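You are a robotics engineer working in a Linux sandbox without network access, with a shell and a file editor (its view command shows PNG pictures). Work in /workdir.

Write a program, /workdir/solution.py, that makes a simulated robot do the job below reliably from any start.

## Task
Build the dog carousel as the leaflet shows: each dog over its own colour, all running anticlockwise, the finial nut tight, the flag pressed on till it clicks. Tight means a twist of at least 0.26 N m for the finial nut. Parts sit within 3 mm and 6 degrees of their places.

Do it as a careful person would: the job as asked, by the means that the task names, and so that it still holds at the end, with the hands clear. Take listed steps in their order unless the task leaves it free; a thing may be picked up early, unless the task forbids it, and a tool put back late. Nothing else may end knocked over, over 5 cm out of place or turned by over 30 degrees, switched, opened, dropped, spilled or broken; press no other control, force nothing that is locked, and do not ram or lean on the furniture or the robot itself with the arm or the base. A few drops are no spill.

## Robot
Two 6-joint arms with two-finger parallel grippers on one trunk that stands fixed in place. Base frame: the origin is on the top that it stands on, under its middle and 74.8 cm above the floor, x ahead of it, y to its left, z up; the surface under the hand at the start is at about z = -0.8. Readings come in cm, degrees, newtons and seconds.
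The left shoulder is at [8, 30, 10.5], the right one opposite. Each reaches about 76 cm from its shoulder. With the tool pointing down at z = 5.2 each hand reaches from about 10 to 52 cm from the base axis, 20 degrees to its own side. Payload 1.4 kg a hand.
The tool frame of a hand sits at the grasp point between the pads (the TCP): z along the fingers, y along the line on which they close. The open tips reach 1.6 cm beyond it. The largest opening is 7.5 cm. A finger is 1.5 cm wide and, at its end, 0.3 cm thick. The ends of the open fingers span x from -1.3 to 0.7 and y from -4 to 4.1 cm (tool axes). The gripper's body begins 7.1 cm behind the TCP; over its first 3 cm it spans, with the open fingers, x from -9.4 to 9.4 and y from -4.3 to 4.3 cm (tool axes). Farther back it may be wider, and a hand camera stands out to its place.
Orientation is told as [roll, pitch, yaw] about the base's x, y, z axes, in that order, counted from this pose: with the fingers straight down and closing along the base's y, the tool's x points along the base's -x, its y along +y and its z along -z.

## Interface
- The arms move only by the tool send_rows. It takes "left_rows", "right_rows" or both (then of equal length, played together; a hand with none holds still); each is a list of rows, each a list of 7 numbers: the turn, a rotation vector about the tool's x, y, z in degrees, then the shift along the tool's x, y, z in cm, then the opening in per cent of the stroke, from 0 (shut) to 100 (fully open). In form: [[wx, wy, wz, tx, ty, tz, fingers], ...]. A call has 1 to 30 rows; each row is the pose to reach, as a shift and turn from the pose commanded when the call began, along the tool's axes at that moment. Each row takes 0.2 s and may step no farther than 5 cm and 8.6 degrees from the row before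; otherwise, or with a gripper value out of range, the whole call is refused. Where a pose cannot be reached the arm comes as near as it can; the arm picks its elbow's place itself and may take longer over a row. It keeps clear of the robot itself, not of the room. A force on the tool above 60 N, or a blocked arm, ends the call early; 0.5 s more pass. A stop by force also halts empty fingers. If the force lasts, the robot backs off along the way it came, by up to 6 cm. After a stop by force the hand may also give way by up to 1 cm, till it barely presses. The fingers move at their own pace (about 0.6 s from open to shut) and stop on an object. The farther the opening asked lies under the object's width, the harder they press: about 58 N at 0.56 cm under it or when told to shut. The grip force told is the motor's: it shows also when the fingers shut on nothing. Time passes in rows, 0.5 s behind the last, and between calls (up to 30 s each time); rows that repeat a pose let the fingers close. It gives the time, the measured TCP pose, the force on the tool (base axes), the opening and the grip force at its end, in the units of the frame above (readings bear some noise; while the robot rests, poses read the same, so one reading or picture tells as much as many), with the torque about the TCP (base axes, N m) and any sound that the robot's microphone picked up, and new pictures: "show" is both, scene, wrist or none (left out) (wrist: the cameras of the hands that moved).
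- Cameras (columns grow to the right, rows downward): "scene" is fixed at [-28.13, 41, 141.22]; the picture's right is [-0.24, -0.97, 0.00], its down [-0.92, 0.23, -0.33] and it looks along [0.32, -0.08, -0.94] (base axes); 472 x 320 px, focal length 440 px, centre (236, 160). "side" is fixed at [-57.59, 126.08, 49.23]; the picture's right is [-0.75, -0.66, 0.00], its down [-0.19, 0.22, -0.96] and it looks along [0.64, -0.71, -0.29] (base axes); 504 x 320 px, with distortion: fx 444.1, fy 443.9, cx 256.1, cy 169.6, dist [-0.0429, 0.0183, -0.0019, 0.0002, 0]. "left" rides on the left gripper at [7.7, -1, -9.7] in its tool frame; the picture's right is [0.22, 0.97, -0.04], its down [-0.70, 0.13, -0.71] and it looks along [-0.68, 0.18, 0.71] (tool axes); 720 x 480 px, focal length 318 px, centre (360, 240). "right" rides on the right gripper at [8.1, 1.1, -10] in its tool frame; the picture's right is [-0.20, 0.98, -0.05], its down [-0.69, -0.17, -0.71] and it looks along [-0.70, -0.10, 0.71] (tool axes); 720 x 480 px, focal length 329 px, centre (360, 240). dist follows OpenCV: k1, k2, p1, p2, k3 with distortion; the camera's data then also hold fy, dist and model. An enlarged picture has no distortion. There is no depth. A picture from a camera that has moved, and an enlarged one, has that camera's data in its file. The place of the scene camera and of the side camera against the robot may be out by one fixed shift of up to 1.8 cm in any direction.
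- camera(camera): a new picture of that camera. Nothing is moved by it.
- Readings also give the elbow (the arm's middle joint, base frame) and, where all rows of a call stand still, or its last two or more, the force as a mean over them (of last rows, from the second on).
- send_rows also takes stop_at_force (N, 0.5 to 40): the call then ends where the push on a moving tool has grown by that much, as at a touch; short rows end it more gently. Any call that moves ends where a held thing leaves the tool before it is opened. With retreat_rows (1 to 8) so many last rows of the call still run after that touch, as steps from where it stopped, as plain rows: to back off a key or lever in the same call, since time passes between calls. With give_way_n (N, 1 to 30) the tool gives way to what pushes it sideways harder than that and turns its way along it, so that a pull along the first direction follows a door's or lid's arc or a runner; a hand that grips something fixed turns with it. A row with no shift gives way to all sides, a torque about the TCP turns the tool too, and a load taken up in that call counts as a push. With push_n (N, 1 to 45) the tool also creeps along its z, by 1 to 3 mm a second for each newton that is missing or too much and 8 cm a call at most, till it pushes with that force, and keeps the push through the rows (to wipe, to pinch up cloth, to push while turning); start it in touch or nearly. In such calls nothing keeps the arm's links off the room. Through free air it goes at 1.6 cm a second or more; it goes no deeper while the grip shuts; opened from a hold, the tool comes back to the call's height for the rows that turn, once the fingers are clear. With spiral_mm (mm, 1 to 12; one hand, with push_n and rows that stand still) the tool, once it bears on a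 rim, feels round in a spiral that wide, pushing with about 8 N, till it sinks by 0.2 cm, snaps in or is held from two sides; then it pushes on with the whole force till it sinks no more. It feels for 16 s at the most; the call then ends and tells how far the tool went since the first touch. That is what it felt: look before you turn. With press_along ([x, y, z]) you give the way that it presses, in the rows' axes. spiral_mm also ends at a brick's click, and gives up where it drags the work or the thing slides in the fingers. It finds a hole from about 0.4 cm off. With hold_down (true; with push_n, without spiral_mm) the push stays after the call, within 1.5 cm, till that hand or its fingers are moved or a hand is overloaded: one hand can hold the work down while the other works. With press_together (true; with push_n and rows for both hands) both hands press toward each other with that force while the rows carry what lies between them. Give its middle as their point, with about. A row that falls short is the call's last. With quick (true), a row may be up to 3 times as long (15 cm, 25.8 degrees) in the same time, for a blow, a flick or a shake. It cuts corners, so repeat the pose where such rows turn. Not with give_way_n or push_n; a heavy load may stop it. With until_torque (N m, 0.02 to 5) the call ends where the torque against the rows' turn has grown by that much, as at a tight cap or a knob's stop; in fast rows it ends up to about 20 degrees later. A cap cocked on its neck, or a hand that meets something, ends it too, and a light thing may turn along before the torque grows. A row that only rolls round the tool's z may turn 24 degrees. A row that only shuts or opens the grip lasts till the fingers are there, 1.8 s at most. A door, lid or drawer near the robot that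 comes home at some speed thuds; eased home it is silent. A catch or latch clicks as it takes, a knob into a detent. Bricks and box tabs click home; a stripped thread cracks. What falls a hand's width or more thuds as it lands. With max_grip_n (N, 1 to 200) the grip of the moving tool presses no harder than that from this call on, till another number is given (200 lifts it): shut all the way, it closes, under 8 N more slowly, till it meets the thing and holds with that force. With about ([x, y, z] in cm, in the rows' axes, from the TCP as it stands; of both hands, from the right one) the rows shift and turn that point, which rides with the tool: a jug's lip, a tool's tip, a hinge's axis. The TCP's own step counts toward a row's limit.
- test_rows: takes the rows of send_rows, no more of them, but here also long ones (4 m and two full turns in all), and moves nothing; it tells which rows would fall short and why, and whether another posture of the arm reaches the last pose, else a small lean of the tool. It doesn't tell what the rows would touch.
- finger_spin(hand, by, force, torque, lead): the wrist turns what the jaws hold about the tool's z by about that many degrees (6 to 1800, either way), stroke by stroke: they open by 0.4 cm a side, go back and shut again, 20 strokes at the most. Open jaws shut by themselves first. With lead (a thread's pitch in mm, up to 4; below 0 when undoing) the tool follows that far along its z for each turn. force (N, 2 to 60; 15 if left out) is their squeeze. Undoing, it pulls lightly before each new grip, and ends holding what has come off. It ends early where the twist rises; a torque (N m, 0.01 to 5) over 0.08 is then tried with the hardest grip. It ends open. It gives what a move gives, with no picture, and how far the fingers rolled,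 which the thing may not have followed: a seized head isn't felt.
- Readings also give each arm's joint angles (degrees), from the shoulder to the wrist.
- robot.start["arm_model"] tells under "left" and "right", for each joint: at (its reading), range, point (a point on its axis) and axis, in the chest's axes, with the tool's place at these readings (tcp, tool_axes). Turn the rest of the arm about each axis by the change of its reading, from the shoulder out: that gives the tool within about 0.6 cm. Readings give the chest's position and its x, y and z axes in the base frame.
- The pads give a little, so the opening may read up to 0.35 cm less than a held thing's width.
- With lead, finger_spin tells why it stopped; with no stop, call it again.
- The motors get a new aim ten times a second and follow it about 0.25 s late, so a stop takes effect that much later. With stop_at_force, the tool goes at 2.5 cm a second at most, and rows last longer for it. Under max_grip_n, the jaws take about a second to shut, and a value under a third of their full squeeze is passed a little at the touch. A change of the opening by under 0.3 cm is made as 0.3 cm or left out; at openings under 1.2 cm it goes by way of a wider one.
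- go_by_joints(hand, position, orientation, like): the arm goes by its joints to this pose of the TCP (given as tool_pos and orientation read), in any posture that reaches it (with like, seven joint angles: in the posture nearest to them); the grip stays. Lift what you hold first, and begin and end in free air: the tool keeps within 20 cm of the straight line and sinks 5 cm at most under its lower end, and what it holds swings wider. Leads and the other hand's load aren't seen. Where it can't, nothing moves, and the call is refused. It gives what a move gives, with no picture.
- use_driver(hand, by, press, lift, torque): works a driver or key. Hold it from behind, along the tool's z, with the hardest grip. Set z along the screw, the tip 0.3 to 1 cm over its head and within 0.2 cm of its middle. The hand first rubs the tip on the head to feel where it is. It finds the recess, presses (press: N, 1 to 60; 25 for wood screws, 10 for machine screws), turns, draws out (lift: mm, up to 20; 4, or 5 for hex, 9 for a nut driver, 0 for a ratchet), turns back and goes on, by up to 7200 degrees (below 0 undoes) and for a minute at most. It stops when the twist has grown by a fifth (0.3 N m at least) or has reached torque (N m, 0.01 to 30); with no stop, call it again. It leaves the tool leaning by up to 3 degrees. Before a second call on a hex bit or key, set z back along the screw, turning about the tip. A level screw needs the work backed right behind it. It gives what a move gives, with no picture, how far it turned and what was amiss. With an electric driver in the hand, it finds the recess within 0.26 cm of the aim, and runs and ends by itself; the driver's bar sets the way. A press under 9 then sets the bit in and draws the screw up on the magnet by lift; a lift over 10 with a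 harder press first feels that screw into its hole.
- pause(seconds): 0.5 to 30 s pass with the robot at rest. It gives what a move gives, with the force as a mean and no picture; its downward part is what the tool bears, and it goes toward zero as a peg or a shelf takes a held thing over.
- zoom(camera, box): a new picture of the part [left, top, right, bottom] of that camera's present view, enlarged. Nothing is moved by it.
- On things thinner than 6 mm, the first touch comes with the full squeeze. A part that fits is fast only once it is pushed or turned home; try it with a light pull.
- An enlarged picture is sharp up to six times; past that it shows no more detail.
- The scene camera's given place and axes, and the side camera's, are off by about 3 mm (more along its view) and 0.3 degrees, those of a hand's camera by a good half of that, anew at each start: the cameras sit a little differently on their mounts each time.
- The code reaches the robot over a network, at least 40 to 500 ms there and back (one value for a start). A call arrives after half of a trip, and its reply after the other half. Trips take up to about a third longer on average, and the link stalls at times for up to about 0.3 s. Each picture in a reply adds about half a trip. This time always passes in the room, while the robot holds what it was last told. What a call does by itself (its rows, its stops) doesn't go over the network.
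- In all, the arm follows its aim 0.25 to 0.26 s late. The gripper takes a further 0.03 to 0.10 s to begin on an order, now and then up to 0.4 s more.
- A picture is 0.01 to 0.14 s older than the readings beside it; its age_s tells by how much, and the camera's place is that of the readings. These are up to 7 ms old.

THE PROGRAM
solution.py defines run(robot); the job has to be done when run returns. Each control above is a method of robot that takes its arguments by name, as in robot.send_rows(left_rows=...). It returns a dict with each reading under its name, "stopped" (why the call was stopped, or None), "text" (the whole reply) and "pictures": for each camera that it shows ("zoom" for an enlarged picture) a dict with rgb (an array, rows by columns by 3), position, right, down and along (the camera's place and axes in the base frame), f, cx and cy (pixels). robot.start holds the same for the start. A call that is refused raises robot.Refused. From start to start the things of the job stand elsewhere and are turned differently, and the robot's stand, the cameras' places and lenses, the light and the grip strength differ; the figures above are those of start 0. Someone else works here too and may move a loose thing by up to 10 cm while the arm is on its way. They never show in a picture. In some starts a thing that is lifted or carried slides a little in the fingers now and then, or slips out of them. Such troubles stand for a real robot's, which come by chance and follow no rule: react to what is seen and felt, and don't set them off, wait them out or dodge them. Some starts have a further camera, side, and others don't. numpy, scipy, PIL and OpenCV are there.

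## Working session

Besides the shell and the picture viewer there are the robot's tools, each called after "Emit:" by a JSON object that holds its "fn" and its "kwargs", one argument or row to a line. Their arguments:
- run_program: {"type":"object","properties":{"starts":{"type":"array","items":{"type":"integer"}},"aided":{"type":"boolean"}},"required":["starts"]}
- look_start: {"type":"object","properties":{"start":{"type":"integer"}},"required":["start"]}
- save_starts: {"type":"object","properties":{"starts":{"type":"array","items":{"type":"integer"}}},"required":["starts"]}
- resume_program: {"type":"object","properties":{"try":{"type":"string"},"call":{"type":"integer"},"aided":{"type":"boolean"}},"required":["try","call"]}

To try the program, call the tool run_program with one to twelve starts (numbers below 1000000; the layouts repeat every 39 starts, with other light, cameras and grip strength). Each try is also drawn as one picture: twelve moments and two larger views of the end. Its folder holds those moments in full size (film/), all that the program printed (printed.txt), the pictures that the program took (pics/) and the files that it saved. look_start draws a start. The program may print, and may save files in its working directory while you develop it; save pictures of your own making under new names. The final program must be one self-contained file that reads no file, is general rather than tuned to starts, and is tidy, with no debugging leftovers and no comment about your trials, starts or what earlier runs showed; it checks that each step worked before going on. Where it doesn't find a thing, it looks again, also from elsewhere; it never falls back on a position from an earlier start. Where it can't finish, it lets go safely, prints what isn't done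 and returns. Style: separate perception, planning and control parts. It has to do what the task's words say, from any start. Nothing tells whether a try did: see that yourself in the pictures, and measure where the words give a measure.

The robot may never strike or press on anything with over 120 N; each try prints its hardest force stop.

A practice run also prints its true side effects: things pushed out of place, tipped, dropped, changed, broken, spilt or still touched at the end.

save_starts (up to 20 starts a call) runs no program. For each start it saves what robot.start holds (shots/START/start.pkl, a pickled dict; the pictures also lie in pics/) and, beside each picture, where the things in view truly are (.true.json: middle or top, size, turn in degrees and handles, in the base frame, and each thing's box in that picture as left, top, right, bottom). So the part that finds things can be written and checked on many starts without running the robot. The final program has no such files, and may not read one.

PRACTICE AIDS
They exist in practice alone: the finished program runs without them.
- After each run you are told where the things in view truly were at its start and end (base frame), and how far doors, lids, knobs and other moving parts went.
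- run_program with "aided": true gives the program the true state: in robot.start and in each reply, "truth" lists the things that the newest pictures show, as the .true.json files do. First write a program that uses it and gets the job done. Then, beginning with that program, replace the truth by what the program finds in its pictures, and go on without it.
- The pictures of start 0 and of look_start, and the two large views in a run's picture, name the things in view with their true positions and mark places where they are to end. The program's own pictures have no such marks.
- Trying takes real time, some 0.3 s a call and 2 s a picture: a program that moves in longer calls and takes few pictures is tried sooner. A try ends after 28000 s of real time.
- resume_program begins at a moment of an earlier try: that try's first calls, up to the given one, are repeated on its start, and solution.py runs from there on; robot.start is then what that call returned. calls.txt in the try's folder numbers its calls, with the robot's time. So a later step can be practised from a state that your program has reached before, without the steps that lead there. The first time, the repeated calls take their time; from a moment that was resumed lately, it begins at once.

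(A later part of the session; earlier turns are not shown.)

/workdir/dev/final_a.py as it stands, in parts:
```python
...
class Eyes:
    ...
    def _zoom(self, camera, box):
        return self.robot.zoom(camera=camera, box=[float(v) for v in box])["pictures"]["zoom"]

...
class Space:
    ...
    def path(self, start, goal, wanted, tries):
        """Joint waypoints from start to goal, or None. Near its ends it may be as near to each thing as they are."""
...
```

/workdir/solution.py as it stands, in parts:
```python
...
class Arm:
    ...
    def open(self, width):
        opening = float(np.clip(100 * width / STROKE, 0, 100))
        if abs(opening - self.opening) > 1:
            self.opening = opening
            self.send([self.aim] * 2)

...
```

Emit:
{"fn": "run_program", "kwargs": {
  "starts": [198,199,202,203,204,207,209,219,223,230]
}}

```text
start 198: the program ran to its end; ended at 2381 s after 1526 calls; force stops 0; side effects: none; picture: runs/051_start198/film.png
truly, at the start (base frame, cm): carousel deck middle [40.9, 51.7, 9.0], turned -114.0 degrees; column foot middle [20.3, 54.2, 0.1], turned -52.0 degrees; carousel column middle [8.1, 60.7, 4.3], turned -130.0 degrees; carousel ceiling middle [52.1, 73.1, 1.1], turned 10.0 degrees; striped carousel roof middle [49.0, 27.4, 2.0], turned -95.0 degrees; carousel pole middle [37.5, 72.9, 5.8], turned 15.0 degrees; red card dog middle [22.3, 45.4, 1.0], turned 10.0 degrees; carousel pole middle [37.5, 69.2, 5.8], turned 158.0 degrees; orange card dog middle [28.8, 26.8, 1.0], turned 113.0 degrees; carousel pole middle [37.5, 65.5, 5.8], turned 178.0 degrees; yellow card dog middle [51.5, 44.0, 1.0], turned -63.0 degrees; carousel pole middle [41.2, 72.9, 5.8], turned 8.0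 degrees; green card dog middle [40.1, 34.6, 1.0], turned 91.0 degrees; carousel pole middle [41.2, 69.2, 5.8], turned 151.0 degrees; blue card dog middle [34.4, 31.0, 1.0], turned 101.0 degrees; carousel pole middle [41.2, 65.5, 5.8], turned -110.0 degrees
truly, at the end (base frame, cm): carousel deck middle [40.5, 51.5, 9.0], turned -128.0 degrees; column foot middle [40.5, 51.5, 2.2], turned -46.0 degrees; carousel column middle [40.5, 51.5, 7.4], turned 161.0 degrees; carousel ceiling middle [40.5, 51.5, 12.4], turned -13.0 degrees; striped carousel roof middle [40.5, 51.5, 14.8], turned -73.0 degrees; carousel pole middle [36.0, 54.8, 5.9], turned -54.0 degrees; red card dog middle [35.9, 54.7, 4.7], turned -127.0 degrees; carousel pole middle [41.2, 57.1, 5.9], turned 89.0 degrees; orange card dog middle [35.4, 49.2, 4.7], turned -68.0 degrees; carousel pole middle [45.5, 53.8, 5.9], turned 154.0 degrees; yellow card dog middle [39.9, 46.0, 4.7], turned -9.0 degrees; carousel pole middle [35.4, 49.3, 5.9], turned -15.0 degrees; green card dog middle [45.1, 48.4, 4.7], turned 52.0 degrees; carousel pole middle [39.7, 46.0, 5.9], turned 112.0 degrees; blue card dog middle [45.5, 53.9, 4.7], turned 111.0 degrees; carousel pole middle [45.0, 48.2, 5.9], turned -118.0 degrees
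The carousel is built.

start 199: the program ran to its end; ended at 2604 s after 1668 calls; force stops 0; side effects: none; picture: runs/051_start199/film.png
truly, at the start (base frame, cm): carousel deck middle [40.1, -4.0, 8.6], turned 104.0 degrees; column foot middle [27.1, -18.1, -0.3], turned 100.0 degrees; carousel column middle [24.8, -5.1, 3.9], turned -79.0 degrees; carousel ceiling middle [47.1, 14.7, 0.8], turned -83.0 degrees; striped carousel roof middle [43.0, -23.0, 1.6], turned -105.0 degrees; carousel pole middle [35.6, 24.0, 5.4], turned 24.0 degrees; red card dog middle [33.4, -14.0, 0.7], turned -134.0 degrees; carousel pole middle [33.4, 21.0, 5.4], turned -169.0 degrees; orange card dog middle [15.6, 11.5, 0.7], turned -26.0 degrees; carousel pole middle [31.3, 18.0, 5.4], turned -33.0 degrees; yellow card dog middle [23.5, -27.8, 0.7], turned 18.0 degrees; carousel pole middle [38.6, 21.8, 5.4], turned -19.0 degrees; green card dog middle [12.3, 2.2, 0.7], turned 85.0 degrees; carousel pole middle [36.4, 18.8, 5.4], turned 83.0 degrees; blue card dog middle [15.6, -9.9, 0.7], turned 48.0 degrees; carousel pole middle [34.2, 15.9, 5.4], turned -89.0 degrees
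truly, at the end (base frame, cm): carousel deck middle [40.2, -4.0, 8.6], turned 108.0 degrees; column foot middle [40.2, -4.0, 1.8], turned 56.0 degrees; carousel column middle [40.2, -4.1, 7.0], turned -93.0 degrees; carousel ceiling middle [40.2, -4.1, 12.0], turned -111.0 degrees; striped carousel roof middle [40.2, -4.1, 14.4], turned -71.0 degrees; carousel pole middle [41.1, 1.3, 5.5], turned -39.0 degrees; red card dog middle [45.3, -2.0, 4.3], turned 106.0 degrees; carousel pole middle [39.3, -9.6, 5.5], turned -162.0 degrees; orange card dog middle [40.9, 1.3, 4.3], turned 166.0 degrees; carousel pole middle [35.0, -6.0, 5.5], turned -69.0 degrees; yellow card dog middle [35.8, -0.6, 4.3], turned -134.0 degrees; carousel pole middle [45.4, -2.1, 5.5], turned -72.0 degrees; green card dog middle [35.0, -6.1, 4.3], turned -72.0 degrees; carousel pole middle [44.5, -7.5, 5.5], turned 92.0 degrees; blue card dog middle [39.4, -9.6, 4.3], turned -14.0 degrees; carousel pole middle [35.9, -0.5, 5.5], turned 143.0 degrees
The carousel is built.

start 202: the program ran to its end; ended at 2733 s after 1613 calls; force stops 0; side effects: none; picture: runs/051_start202/film.png
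truly, at the start (base frame, cm): carousel deck middle [26.1, 10.0, 8.5], turned 5.0 degrees; column foot middle [13.1, -2.8, -0.5], turned 8.0 degrees; carousel column middle [30.1, 39.2, 3.7], turned 73.0 degrees; carousel ceiling middle [48.0, 24.5, 0.6], turned -83.0 degrees; striped carousel roof middle [42.6, -13.7, 1.5], turned -110.0 degrees; carousel pole middle [34.0, 30.6, 5.3], turned -9.0 degrees; red card dog middle [16.4, 22.3, 0.5], turned 117.0 degrees; carousel pole middle [33.5, 26.9, 5.3], turned -90.0 degrees; orange card dog middle [22.8, -14.2, 0.5], turned -77.0 degrees; carousel pole middle [32.9, 23.2, 5.3], turned -131.0 degrees; yellow card dog middle [45.8, -1.0, 0.5], turned -169.0 degrees; carousel pole middle [37.7, 30.1, 5.3], turned -92.0 degrees; green card dog middle [29.5, -10.9, 0.5], turned -104.0 degrees; carousel pole middle [37.2, 26.3, 5.3], turned 57.0 degrees; blue card dog middle [16.0, -16.9, 0.5], turned 114.0 degrees; carousel pole middle [36.7, 22.6, 5.3], turned -152.0 degrees
truly, at the end (base frame, cm): carousel deck middle [25.9, 10.1, 8.5], turned 3.0 degrees; column foot middle [25.9, 10.1, 1.7], turned 39.0 degrees; carousel column middle [25.9, 10.1, 6.9], turned -30.0 degrees; carousel ceiling middle [25.9, 10.1, 12.0], turned -125.0 degrees; striped carousel roof middle [25.9, 10.1, 14.5], turned -108.0 degrees; carousel pole middle [26.5, 4.5, 5.4], turned -106.0 degrees; red card dog middle [26.6, 4.5, 4.2], turned 0.0 degrees; carousel pole middle [25.6, 15.7, 5.4], turned -108.0 degrees; orange card dog middle [31.1, 8.0, 4.2], turned 62.0 degrees; carousel pole middle [20.9, 12.7, 5.4], turned 29.0 degrees; yellow card dog middle [30.4, 13.6, 4.2], turned 122.0 degrees; carousel pole middle [31.0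, 7.8, 5.4], turned 173.0 degrees; green card dog middle [25.4, 15.7, 4.2], turned -177.0 degrees; carousel pole middle [30.4, 13.4, 5.4], turned 7.0 degrees; blue card dog middle [20.8, 12.5, 4.2], turned -117.0 degrees; carousel pole middle [21.4, 7.0, 5.4], turned 116.0 degrees
Trying again: the flag is not where it was
The carousel is built.

start 203: the program ran to its end; ended at 2889 s after 1837 calls; force stops 0; side effects: none; picture: runs/051_start203/film.png
truly, at the start (base frame, cm): carousel deck middle [41.3, 21.1, 8.6], turned 1.0 degrees; column foot middle [27.3, 27.7, -0.2], turned -154.0 degrees; carousel column middle [19.1, 39.2, 3.9], turned 93.0 degrees; carousel ceiling middle [44.0, 2.0, 0.8], turned -80.0 degrees; striped carousel roof middle [45.0, 40.9, 1.7], turned -75.0 degrees; carousel pole middle [27.7, 40.7, 5.4], turned -134.0 degrees; red card dog middle [20.7, -14.5, 0.7], turned 135.0 degrees; carousel pole middle [27.2, 37.1, 5.4], turned -27.0 degrees; orange card dog middle [23.1, 16.1, 0.7], turned 11.0 degrees; carousel pole middle [26.7, 33.5, 5.4], turned 93.0 degrees; yellow card dog middle [31.0, 9.5, 0.7], turned -137.0 degrees; carousel pole middle [31.3, 40.3, 5.4], turned 89.0 degrees; green card dog middle [25.2, -4.9, 0.7], turned -178.0 degrees; carousel pole middle [30.8, 36.6, 5.4], turned 77.0 degrees; blue card dog middle [32.0, -2.3, 0.7], turned 154.0 degrees; carousel pole middle [30.3, 33.0, 5.4], turned -21.0 degrees
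truly, at the end (base frame, cm): carousel deck middle [41.5, 21.1, 8.6], turned 1.0 degrees; column foot middle [41.5, 21.1, 1.9], turned 117.0 degrees; carousel column middle [41.5, 21.1, 7.0], turned 124.0 degrees; carousel ceiling middle [41.4, 21.1, 12.0], turned -64.0 degrees; striped carousel roof middle [41.4, 21.1, 14.3], turned -104.0 degrees; carousel pole middle [46.1, 24.2, 5.5], turned 170.0 degrees; red card dog middle [41.9, 15.8, 4.3], turned 3.0 degrees; carousel pole middle [36.9, 18.1, 5.5], turned -153.0 degrees; orange card dog middle [46.5, 18.6, 4.3], turned 62.0 degrees; carousel pole middle [36.6, 23.5, 5.5], turned 102.0 degrees; yellow card dog middle [45.9, 24.3, 4.3], turned 121.0 degrees; carousel pole middle [46.4, 18.6, 5.5], turned 53.0 degrees; green card dog middle [41.2, 26.6, 4.3], turned -179.0 degrees; carousel pole middle [41.8, 15.7, 5.5], turned -3.0 degrees; blue card dog middle [36.5, 23.4, 4.3], turned -117.0 degrees; carousel pole middle [41.4, 26.6, 5.5], turned 17.0 degrees
Trying again: the flag does not go into its place
The carousel is built.

start 204: the program ran to its end; ended at 2348 s after 1511 calls; force stops 0; side effects: none; picture: runs/051_start204/film.png
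truly, at the start (base frame, cm): carousel deck middle [34.0, 29.5, 8.1], turned 77.0 degrees; column foot middle [31.7, 44.0, -0.4], turned 139.0 degrees; carousel column middle [35.5, 62.2, 3.6], turned 11.0 degrees; carousel ceiling middle [45.1, 48.5, 0.6], turned -83.0 degrees; striped carousel roof middle [44.5, 6.2, 1.4], turned -82.0 degrees; carousel pole middle [21.2, 52.8, 5.0], turned -25.0 degrees; red card dog middle [16.2, 23.0, 0.5], turned 156.0 degrees; carousel pole middle [22.6, 49.5, 5.0], turned -102.0 degrees; orange card dog middle [20.0, 36.3, 0.5], turned 73.0 degrees; carousel pole middle [23.9, 46.3, 5.0], turned 18.0 degrees; yellow card dog middle [26.0, 7.9, 0.5], turned -100.0 degrees; carousel pole middle [24.5, 54.1, 5.0], turned -162.0 degrees; green card dog middle [17.6, 2.0, 0.5], turned -49.0 degrees; carousel pole middle [25.8, 50.9, 5.0], turned -131.0 degrees; blue card dog middle [31.8, 5.5, 0.5], turned 27.0 degrees; carousel pole middle [27.2, 47.6, 5.0], turned 67.0 degrees
truly, at the end (base frame, cm): carousel deck middle [33.9, 29.4, 8.1], turned 77.0 degrees; column foot middle [33.9, 29.4, 1.6], turned 141.0 degrees; carousel column middle [33.9, 29.5, 6.5], turned -48.0 degrees; carousel ceiling middle [33.9, 29.4, 11.3], turned -96.0 degrees; striped carousel roof middle [33.9, 29.5, 13.6], turned -51.0 degrees; carousel pole middle [37.5, 33.3, 5.1], turned -104.0 degrees; red card dog middle [39.2, 28.6, 4.0], turned 75.0 degrees; carousel pole middle [30.5, 25.4, 5.1], turned 117.0 degrees; orange card dog middle [37.4, 33.4, 4.0], turned 136.0 degrees; carousel pole middle [28.7, 30.4, 5.1], turned -32.0 degrees; yellow card dog middle [32.0, 34.4, 4.0], turned -164.0 degrees; carousel pole middle [39.1,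 28.5, 5.1], turned 131.0 degrees; green card dog middle [28.7, 30.3, 4.0], turned -106.0 degrees; carousel pole middle [35.7, 24.4, 5.1], turned 133.0 degrees; blue card dog middle [30.6, 25.3, 4.0], turned -43.0 degrees; carousel pole middle [32.1, 34.4, 5.1], turned 90.0 degrees
The carousel is built.

start 207: the program ran to its end; ended at 3009 s after 1908 calls; force stops 0; side effects: none; picture: runs/051_start207/film.png
truly, at the start (base frame, cm): carousel deck middle [37.8, 0.2, 8.9], turned -91.0 degrees; column foot middle [27.1, 26.0, 0.4], turned -62.0 degrees; carousel column middle [35.3, 31.9, 4.4], turned 78.0 degrees; carousel ceiling middle [46.1, -17.4, 1.5], turned -87.0 degrees; striped carousel roof middle [46.2, 21.2, 2.3], turned -87.0 degrees; carousel pole middle [18.7, 18.5, 5.9], turned -112.0 degrees; red card dog middle [27.8, -22.1, 1.4], turned 55.0 degrees; carousel pole middle [19.1, 15.0, 5.9], turned 0.0 degrees; orange card dog middle [30.9, -18.1, 1.4], turned -23.0 degrees; carousel pole middle [19.5, 11.5, 5.9], turned -161.0 degrees; yellow card dog middle [28.4, 16.8, 1.4], turned -63.0 degrees; carousel pole middle [22.2, 18.9, 5.9], turned -87.0 degrees; green card dog middle [48.6, 6.2, 1.4], turned 171.0 degrees; carousel pole middle [22.6, 15.4, 5.9], turned 114.0 degrees; blue card dog middle [9.8, -6.2, 1.4], turned 170.0 degrees; carousel pole middle [23.0, 11.9, 5.9], turned -120.0 degrees
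truly, at the end (base frame, cm): carousel deck middle [37.5, 0.2, 8.9], turned -96.0 degrees; column foot middle [37.5, 0.2, 2.5], turned -9.0 degrees; carousel column middle [37.5, 0.2, 7.4], turned 28.0 degrees; carousel ceiling middle [37.5, 0.1, 12.2], turned -64.0 degrees; striped carousel roof middle [37.5, 0.1, 14.5], turned -123.0 degrees; carousel pole middle [34.4, -4.1, 6.0], turned 175.0 degrees; red card dog middle [32.3, 0.5, 4.8], turned -96.0 degrees; carousel pole middle [39.8, -4.4, 6.0], turned -47.0 degrees; orange card dog middle [34.5, -4.2, 4.8], turned -36.0 degrees; carousel pole middle [42.7, -0.1, 6.0], turned 126.0 degrees; yellow card dog middle [39.9, -4.4, 4.8], turned 25.0 degrees; carousel pole middle [32.3, 0.7, 6.0], turned 138.0 degrees; green card dog middle [42.8, 0.0, 4.8], turned 82.0 degrees; carousel pole middle [35.3, 5.0, 6.0], turned -137.0 degrees; blue card dog middle [40.5, 4.5, 4.8], turned 145.0 degrees; carousel pole middle [40.6, 4.4, 6.0], turned 2.0 degrees
Trying again: the right arm was stopped: out of reach
The carousel is built.

start 209: the program ran to its end; ended at 2969 s after 1715 calls; force stops 0; side effects: none; picture: runs/051_start209/film.png
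truly, at the start (base frame, cm): carousel deck middle [33.6, 2.9, 8.7], turned -80.0 degrees; column foot middle [14.6, -12.9, -0.2], turned 96.0 degrees; carousel column middle [37.3, 34.8, 3.9], turned 98.0 degrees; carousel ceiling middle [45.3, -16.7, 0.8], turned -90.0 degrees; striped carousel roof middle [43.6, 26.5, 1.7], turned -104.0 degrees; carousel pole middle [20.6, 29.0, 5.5], turned 31.0 degrees; red card dog middle [26.8, -13.7, 0.7], turned -145.0 degrees; carousel pole middle [20.7, 25.4, 5.5], turned 8.0 degrees; orange card dog middle [31.8, 19.7, 0.7], turned -173.0 degrees; carousel pole middle [20.8, 21.7, 5.5], turned 169.0 degrees; yellow card dog middle [27.2, -22.0, 0.7], turned -77.0 degrees; carousel pole middle [24.3, 29.1, 5.5], turned -28.0 degrees; green card dog middle [50.0, 9.4, 0.7], turned -71.0 degrees; carousel pole middle [24.4, 25.4, 5.5], turned 56.0 degrees; blue card dog middle [21.6, 4.5, 0.7], turned 17.0 degrees; carousel pole middle [24.4, 21.8, 5.5], turned -8.0 degrees
truly, at the end (base frame, cm): carousel deck middle [33.5, 2.8, 8.7], turned -78.0 degrees; column foot middle [33.6, 2.8, 1.9], turned 123.0 degrees; carousel column middle [33.5, 2.8, 7.0], turned 65.0 degrees; carousel ceiling middle [33.5, 2.8, 12.1], turned -49.0 degrees; striped carousel roof middle [33.5, 2.8, 14.5], turned -152.0 degrees; carousel pole middle [29.6, 6.8, 5.6], turned 69.0 degrees; red card dog middle [28.3, 1.3, 4.4], turned -77.0 degrees; carousel pole middle [28.2, 1.4, 5.6], turned -37.0 degrees; orange card dog middle [32.1, -2.6, 4.4], turned -18.0 degrees; carousel pole middle [38.9, 4.0, 5.6], turned -150.0 degrees; yellow card dog middle [37.6, -1.0, 4.4], turned 40.0 degrees; carousel pole middle [35.0, 8.2, 5.6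], turned -20.0 degrees; green card dog middle [38.9, 4.2, 4.4], turned 103.0 degrees; carousel pole middle [32.0, -2.5, 5.6], turned -69.0 degrees; blue card dog middle [34.8, 8.2, 4.4], turned 162.0 degrees; carousel pole middle [37.5, -1.1, 5.6], turned -44.0 degrees
The carousel is built.

start 219: the program ran to its end; ended at 2830 s after 1791 calls; force stops 0; side effects: none; picture: runs/051_start219/film.png
truly, at the start (base frame, cm): carousel deck middle [36.5, 5.0, 8.9], turned -67.0 degrees; column foot middle [48.7, 13.1, 0.0], turned 44.0 degrees; carousel column middle [17.2, 21.3, 4.2], turned -156.0 degrees; carousel ceiling middle [39.4, 29.3, 1.0], turned -74.0 degrees; striped carousel roof middle [37.7, -16.9, 1.9], turned 28.0 degrees; carousel pole middle [21.0, 26.5, 5.7], turned -79.0 degrees; red card dog middle [22.8, -1.6, 0.9], turned 88.0 degrees; carousel pole middle [22.0, 22.9, 5.7], turned -119.0 degrees; orange card dog middle [5.6, -9.7, 0.9], turned 84.0 degrees; carousel pole middle [22.9, 19.3, 5.7], turned -148.0 degrees; yellow card dog middle [10.4, -3.2, 0.9], turned 22.0 degrees; carousel pole middle [24.6, 27.4, 5.7], turned 27.0 degrees; green card dog middle [19.2, 11.4, 0.9], turned -59.0 degrees; carousel pole middle [25.6, 23.8, 5.7], turned -36.0 degrees; blue card dog middle [27.4, 12.4, 0.9], turned 180.0 degrees; carousel pole middle [26.5, 20.2, 5.7], turned -111.0 degrees
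truly, at the end (base frame, cm): carousel deck middle [36.4, 5.1, 8.9], turned -67.0 degrees; column foot middle [36.4, 5.1, 2.1], turned 22.0 degrees; carousel column middle [36.3, 5.1, 7.3], turned 90.0 degrees; carousel ceiling middle [36.3, 5.1, 12.4], turned -110.0 degrees; striped carousel roof middle [36.3, 5.1, 14.8], turned 17.0 degrees; carousel pole middle [31.8, 8.2, 5.8], turned -12.0 degrees; red card dog middle [31.4, 2.5, 4.6], turned -67.0 degrees; carousel pole middle [37.0, 10.6, 5.8], turned -50.0 degrees; orange card dog middle [35.9, -0.5, 4.6], turned -7.0 degrees; carousel pole middle [35.7, -0.5, 5.8], turned -170.0 degrees; yellow card dog middle [41.0, 1.9, 4.6], turned 53.0 degrees; carousel pole middle [31.3, 2.6, 5.8], turned -70.0 degrees; green card dog middle [41.4, 7.7, 4.6], turned 112.0 degrees; carousel pole middle [41.4, 7.5, 5.8], turned -16.0 degrees; blue card dog middle [36.9, 10.7, 4.6], turned 174.0 degrees; carousel pole middle [40.9, 1.8, 5.8], turned -116.0 degrees
Trying again: the right arm was stopped
Trying again: the right arm was stopped
The carousel is built.

start 223: the program ran to its end; ended at 2414 s after 1568 calls; force stops 0; side effects: none; picture: runs/051_start223/film.png
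truly, at the start (base frame, cm): carousel deck middle [34.2, 40.5, 8.4], turned 97.0 degrees; column foot middle [5.8, 58.3, -0.2], turned 134.0 degrees; carousel column middle [45.4, 38.9, 3.9], turned -13.0 degrees; carousel ceiling middle [40.6, 57.6, 0.8], turned -102.0 degrees; striped carousel roof middle [41.1, 25.2, 1.7], turned -65.0 degrees; carousel pole middle [27.4, 61.9, 5.4], turned -79.0 degrees; red card dog middle [15.1, 15.9, 0.7], turned 156.0 degrees; carousel pole middle [26.2, 58.6, 5.4], turned 104.0 degrees; orange card dog middle [20.0, 15.6, 0.7], turned 79.0 degrees; carousel pole middle [25.1, 55.2, 5.4], turned 126.0 degrees; yellow card dog middle [23.7, 32.8, 0.7], turned 14.0 degrees; carousel pole middle [30.8, 60.8, 5.4], turned 109.0 degrees; green card dog middle [22.4, 38.8, 0.7], turned -33.0 degrees; carousel pole middle [29.6, 57.4, 5.4], turned -169.0 degrees; blue card dog middle [18.0, 9.2, 0.7], turned 135.0 degrees; carousel pole middle [28.5, 54.0, 5.4], turned -52.0 degrees
truly, at the end (base frame, cm): carousel deck middle [34.5, 40.2, 8.4], turned 94.0 degrees; column foot middle [34.5, 40.2, 1.9], turned 62.0 degrees; carousel column middle [34.5, 40.3, 6.8], turned -9.0 degrees; carousel ceiling middle [34.5, 40.2, 11.7], turned -113.0 degrees; striped carousel roof middle [34.5, 40.2, 14.0], turned -33.0 degrees; carousel pole middle [37.8, 35.9, 5.4], turned -162.0 degrees; red card dog middle [39.8, 41.0, 4.3], turned 95.0 degrees; carousel pole middle [29.2, 39.5, 5.4], turned 52.0 degrees; carousel pole middle [36.6, 45.2, 5.4], turned -150.0 degrees; yellow card dog middle [31.2, 44.4, 4.3], turned -146.0 degrees; carousel pole middle [31.3, 44.5, 5.4], turned 131.0 degrees; green card dog middle [29.2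, 39.4, 4.3], turned -85.0 degrees; carousel pole middle [32.5, 35.3, 5.4], turned -164.0 degrees; blue card dog middle [32.6, 35.3, 4.3], turned -25.0 degrees; carousel pole middle [39.9, 40.9, 5.4], turned -104.0 degrees; purple card dog middle [37.9, 36.0, 4.3], turned 34.0 degrees
The carousel is built.

start 230: the program ran to its end; ended at 3538 s after 1841 calls; force stops 0; side effects: none; picture: runs/051_start230/film.png
truly, at the start (base frame, cm): carousel deck middle [39.6, 21.4, 9.0], turned -80.0 degrees; column foot middle [24.9, 29.5, -0.1], turned 14.0 degrees; carousel column middle [16.7, 43.7, 4.1], turned 57.0 degrees; carousel ceiling middle [45.2, 42.1, 1.0], turned 120.0 degrees; striped carousel roof middle [43.8, -0.9, 1.8], turned -113.0 degrees; carousel pole middle [26.0, 46.6, 5.7], turned -175.0 degrees; red card dog middle [33.6, 6.6, 0.9], turned -115.0 degrees; carousel pole middle [27.2, 43.1, 5.7], turned 77.0 degrees; orange card dog middle [49.8, 17.1, 0.9], turned 48.0 degrees; carousel pole middle [28.3, 39.5, 5.7], turned -101.0 degrees; yellow card dog middle [19.2, 7.4, 0.9], turned -54.0 degrees; carousel pole middle [29.6, 47.8, 5.7], turned 53.0 degrees; green card dog middle [21.3, 37.1, 0.9], turned 173.0 degrees; carousel pole middle [30.8, 44.2, 5.7], turned 78.0 degrees; blue card dog middle [19.8, 21.1, 0.9], turned -28.0 degrees; carousel pole middle [31.9, 40.6, 5.7], turned -102.0 degrees
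truly, at the end (base frame, cm): carousel deck middle [39.5, 21.3, 9.0], turned -80.0 degrees; column foot middle [39.5, 21.4, 2.1], turned -96.0 degrees; carousel column middle [39.5, 21.4, 7.3], turned 56.0 degrees; carousel ceiling middle [39.5, 21.4, 12.5], turned 85.0 degrees; striped carousel roof middle [39.5, 21.4, 14.9], turned -87.0 degrees; carousel pole middle [43.4, 17.2, 5.8], turned 89.0 degrees; red card dog middle [34.0, 19.9, 4.6], turned -80.0 degrees; carousel pole middle [35.8, 25.6, 5.8], turned 54.0 degrees; orange card dog middle [38.0, 15.9, 4.6], turned -19.0 degrees; carousel pole middle [34.0, 20.1, 5.8], turned 162.0 degrees; yellow card dog middle [43.5, 17.3, 4.6], turned 40.0 degrees; carousel pole middle [45.0, 22.6, 5.8], turned -37.0 degrees; green card dog middle [44.9, 22.8, 4.6], turned 98.0 degrees; carousel pole middle [41.1, 26.7, 5.8], turned 44.0 degrees; blue card dog middle [41.0, 26.7, 4.6], turned 163.0 degrees; carousel pole middle [37.9, 16.0, 5.8], turned 179.0 degrees
Trying again: the left arm was stopped
Trying again: the left arm was stopped
Trying again: the left arm is at the end of its reach
The carousel is built.
```

```bash
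cd /workdir && cmp solution.py dev/final_a.py && echo same && wc solution.py && ls -d runs/051* && ls runs/051_start198 runs/051_start198/film
```

```text
same
  3216  19447 168820 solution.py
runs/051_start198
runs/051_start199
runs/051_start202
runs/051_start203
runs/051_start204
runs/051_start207
runs/051_start209
runs/051_start219
runs/051_start223
runs/051_start230
runs/051_start198:
calls.txt
film
film.png
pics
printed.txt
solution.py

runs/051_start198/film:
00_0s.png
01_49s.png
02_108s.png
03_212s.png
04_332s.png
05_515s.png
06_834s.png
07_1031s.png
08_1285s.png
09_1581s.png
10_1956s.png
11_2381s.png
```

```bash
cd /workdir && for d in runs/051*; do echo "== $d"; cmp $d/solution.py solution.py; cat $d/printed.txt | cut -c1-200; grep -ic -E "click|snap" $d/calls.txt; grep -i -E "thud|crack" $d/calls.txt | cut -c1-200; done; python3 -c "
from PIL import Image
import glob
print(Image.open('runs/051_start198/film.png').size, Image.open(sorted(glob.glob('runs/051_start198/film/*'))[-1]).size)"; tail -5 runs/051_start198/calls.txt | cut -c1-300; ls runs/051_start198/pics | tail -12
```

```text
== runs/051_start198
The carousel is built.
0
== runs/051_start199
The carousel is built.
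0
== runs/051_start202
Trying again: the flag is not where it was
The carousel is built.
0
== runs/051_start203
Trying again: the flag does not go into its place
The carousel is built.
0
== runs/051_start204
The carousel is built.
0
== runs/051_start207
Trying again: the right arm was stopped: out of reach
The carousel is built.
0
== runs/051_start209
The carousel is built.
0
== runs/051_start219
Trying again: the right arm was stopped
Trying again: the right arm was stopped
The carousel is built.
0
== runs/051_start223
The carousel is built.
0
== runs/051_start230
Trying again: the left arm was stopped
Trying again: the left arm was stopped
Trying again: the left arm is at the end of its reach
The carousel is built.
0
(1280, 1000) (640, 400)
1522 2344.7 s zoom
1523 2378.2 s send_rows
1524 2379.0 s send_rows
1525 2379.8 s send_rows
1526 2380.7 s send_rows
960_left.json
960_left.png
964_left.json
964_left.png
974_left.json
974_left.png
975_zoom.json
975_zoom.png
980_left.json
980_left.png
981_zoom.json
981_zoom.png
```

View /workdir/runs/051_start198/film.png

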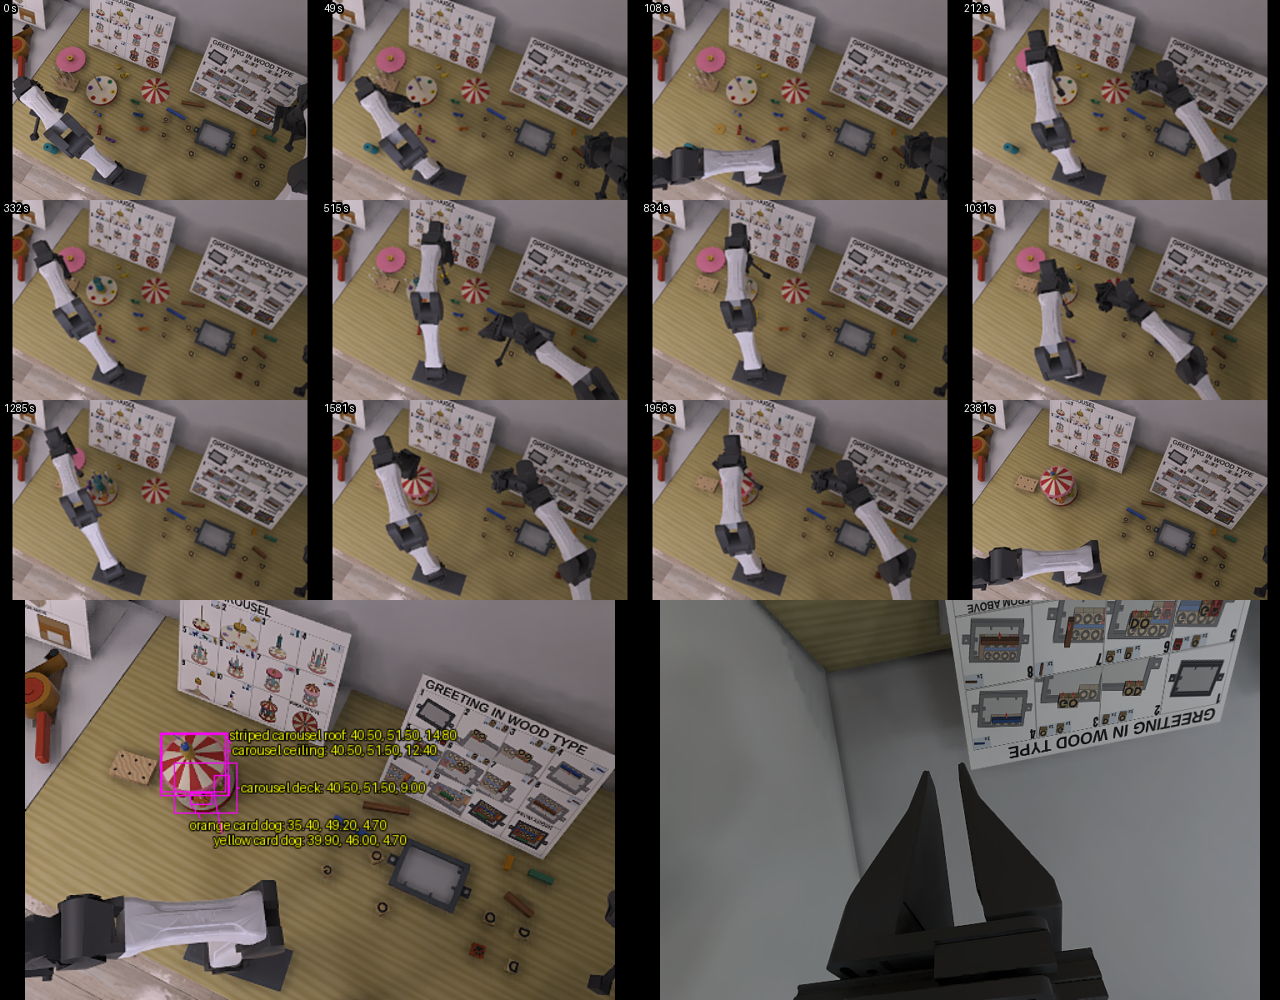

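```bash
cd /workdir && cat > /tmp/mont.py <<'E'
from PIL import Image, ImageDraw
import glob, os
ds=sorted(glob.glob('runs/051_*'))
def key(p): return int(os.path.basename(p).split('_')[0])
for part,(a,b) in enumerate([(0,5),(5,10)]):
    W,H=300,230
    M=Image.new('RGB',(W*6,H*5))
    for r,d in enumerate(ds[a:b]):
        z=sorted(glob.glob(d+'/pics/*_zoom.png'),key=key)[-5:]
        w=sorted(glob.glob(d+'/pics/*_left.png')+glob.glob(d+'/pics/*_right.png'),key=key)[-1:]
        for c,p in enumerate(w+z):
            im=Image.open(p).convert('RGB'); im.thumbnail((W,H))
            M.paste(im,(c*W,r*H))
            ImageDraw.Draw(M).text((c*W+3,r*H+3),d[-3:]+' '+os.path.basename(p),fill=(0,255,0))
    M.save(f'/tmp/end{part}.png')
M=Image.new('RGB',(640*3,400*4))
for i,d in enumerate(ds):
    im=Image.open(sorted(glob.glob(d+'/film/*'))[-1]).convert('RGB')
    M.paste(im,(640*(i%3),400*(i//3)))
    ImageDraw.Draw(M).text((640*(i%3)+3,400*(i//3)+3),d[-3:],fill=(0,255,0))
M.save('/tmp/endfilm.png')
E
python3 /tmp/mont.py
```

```text
(no output)
```

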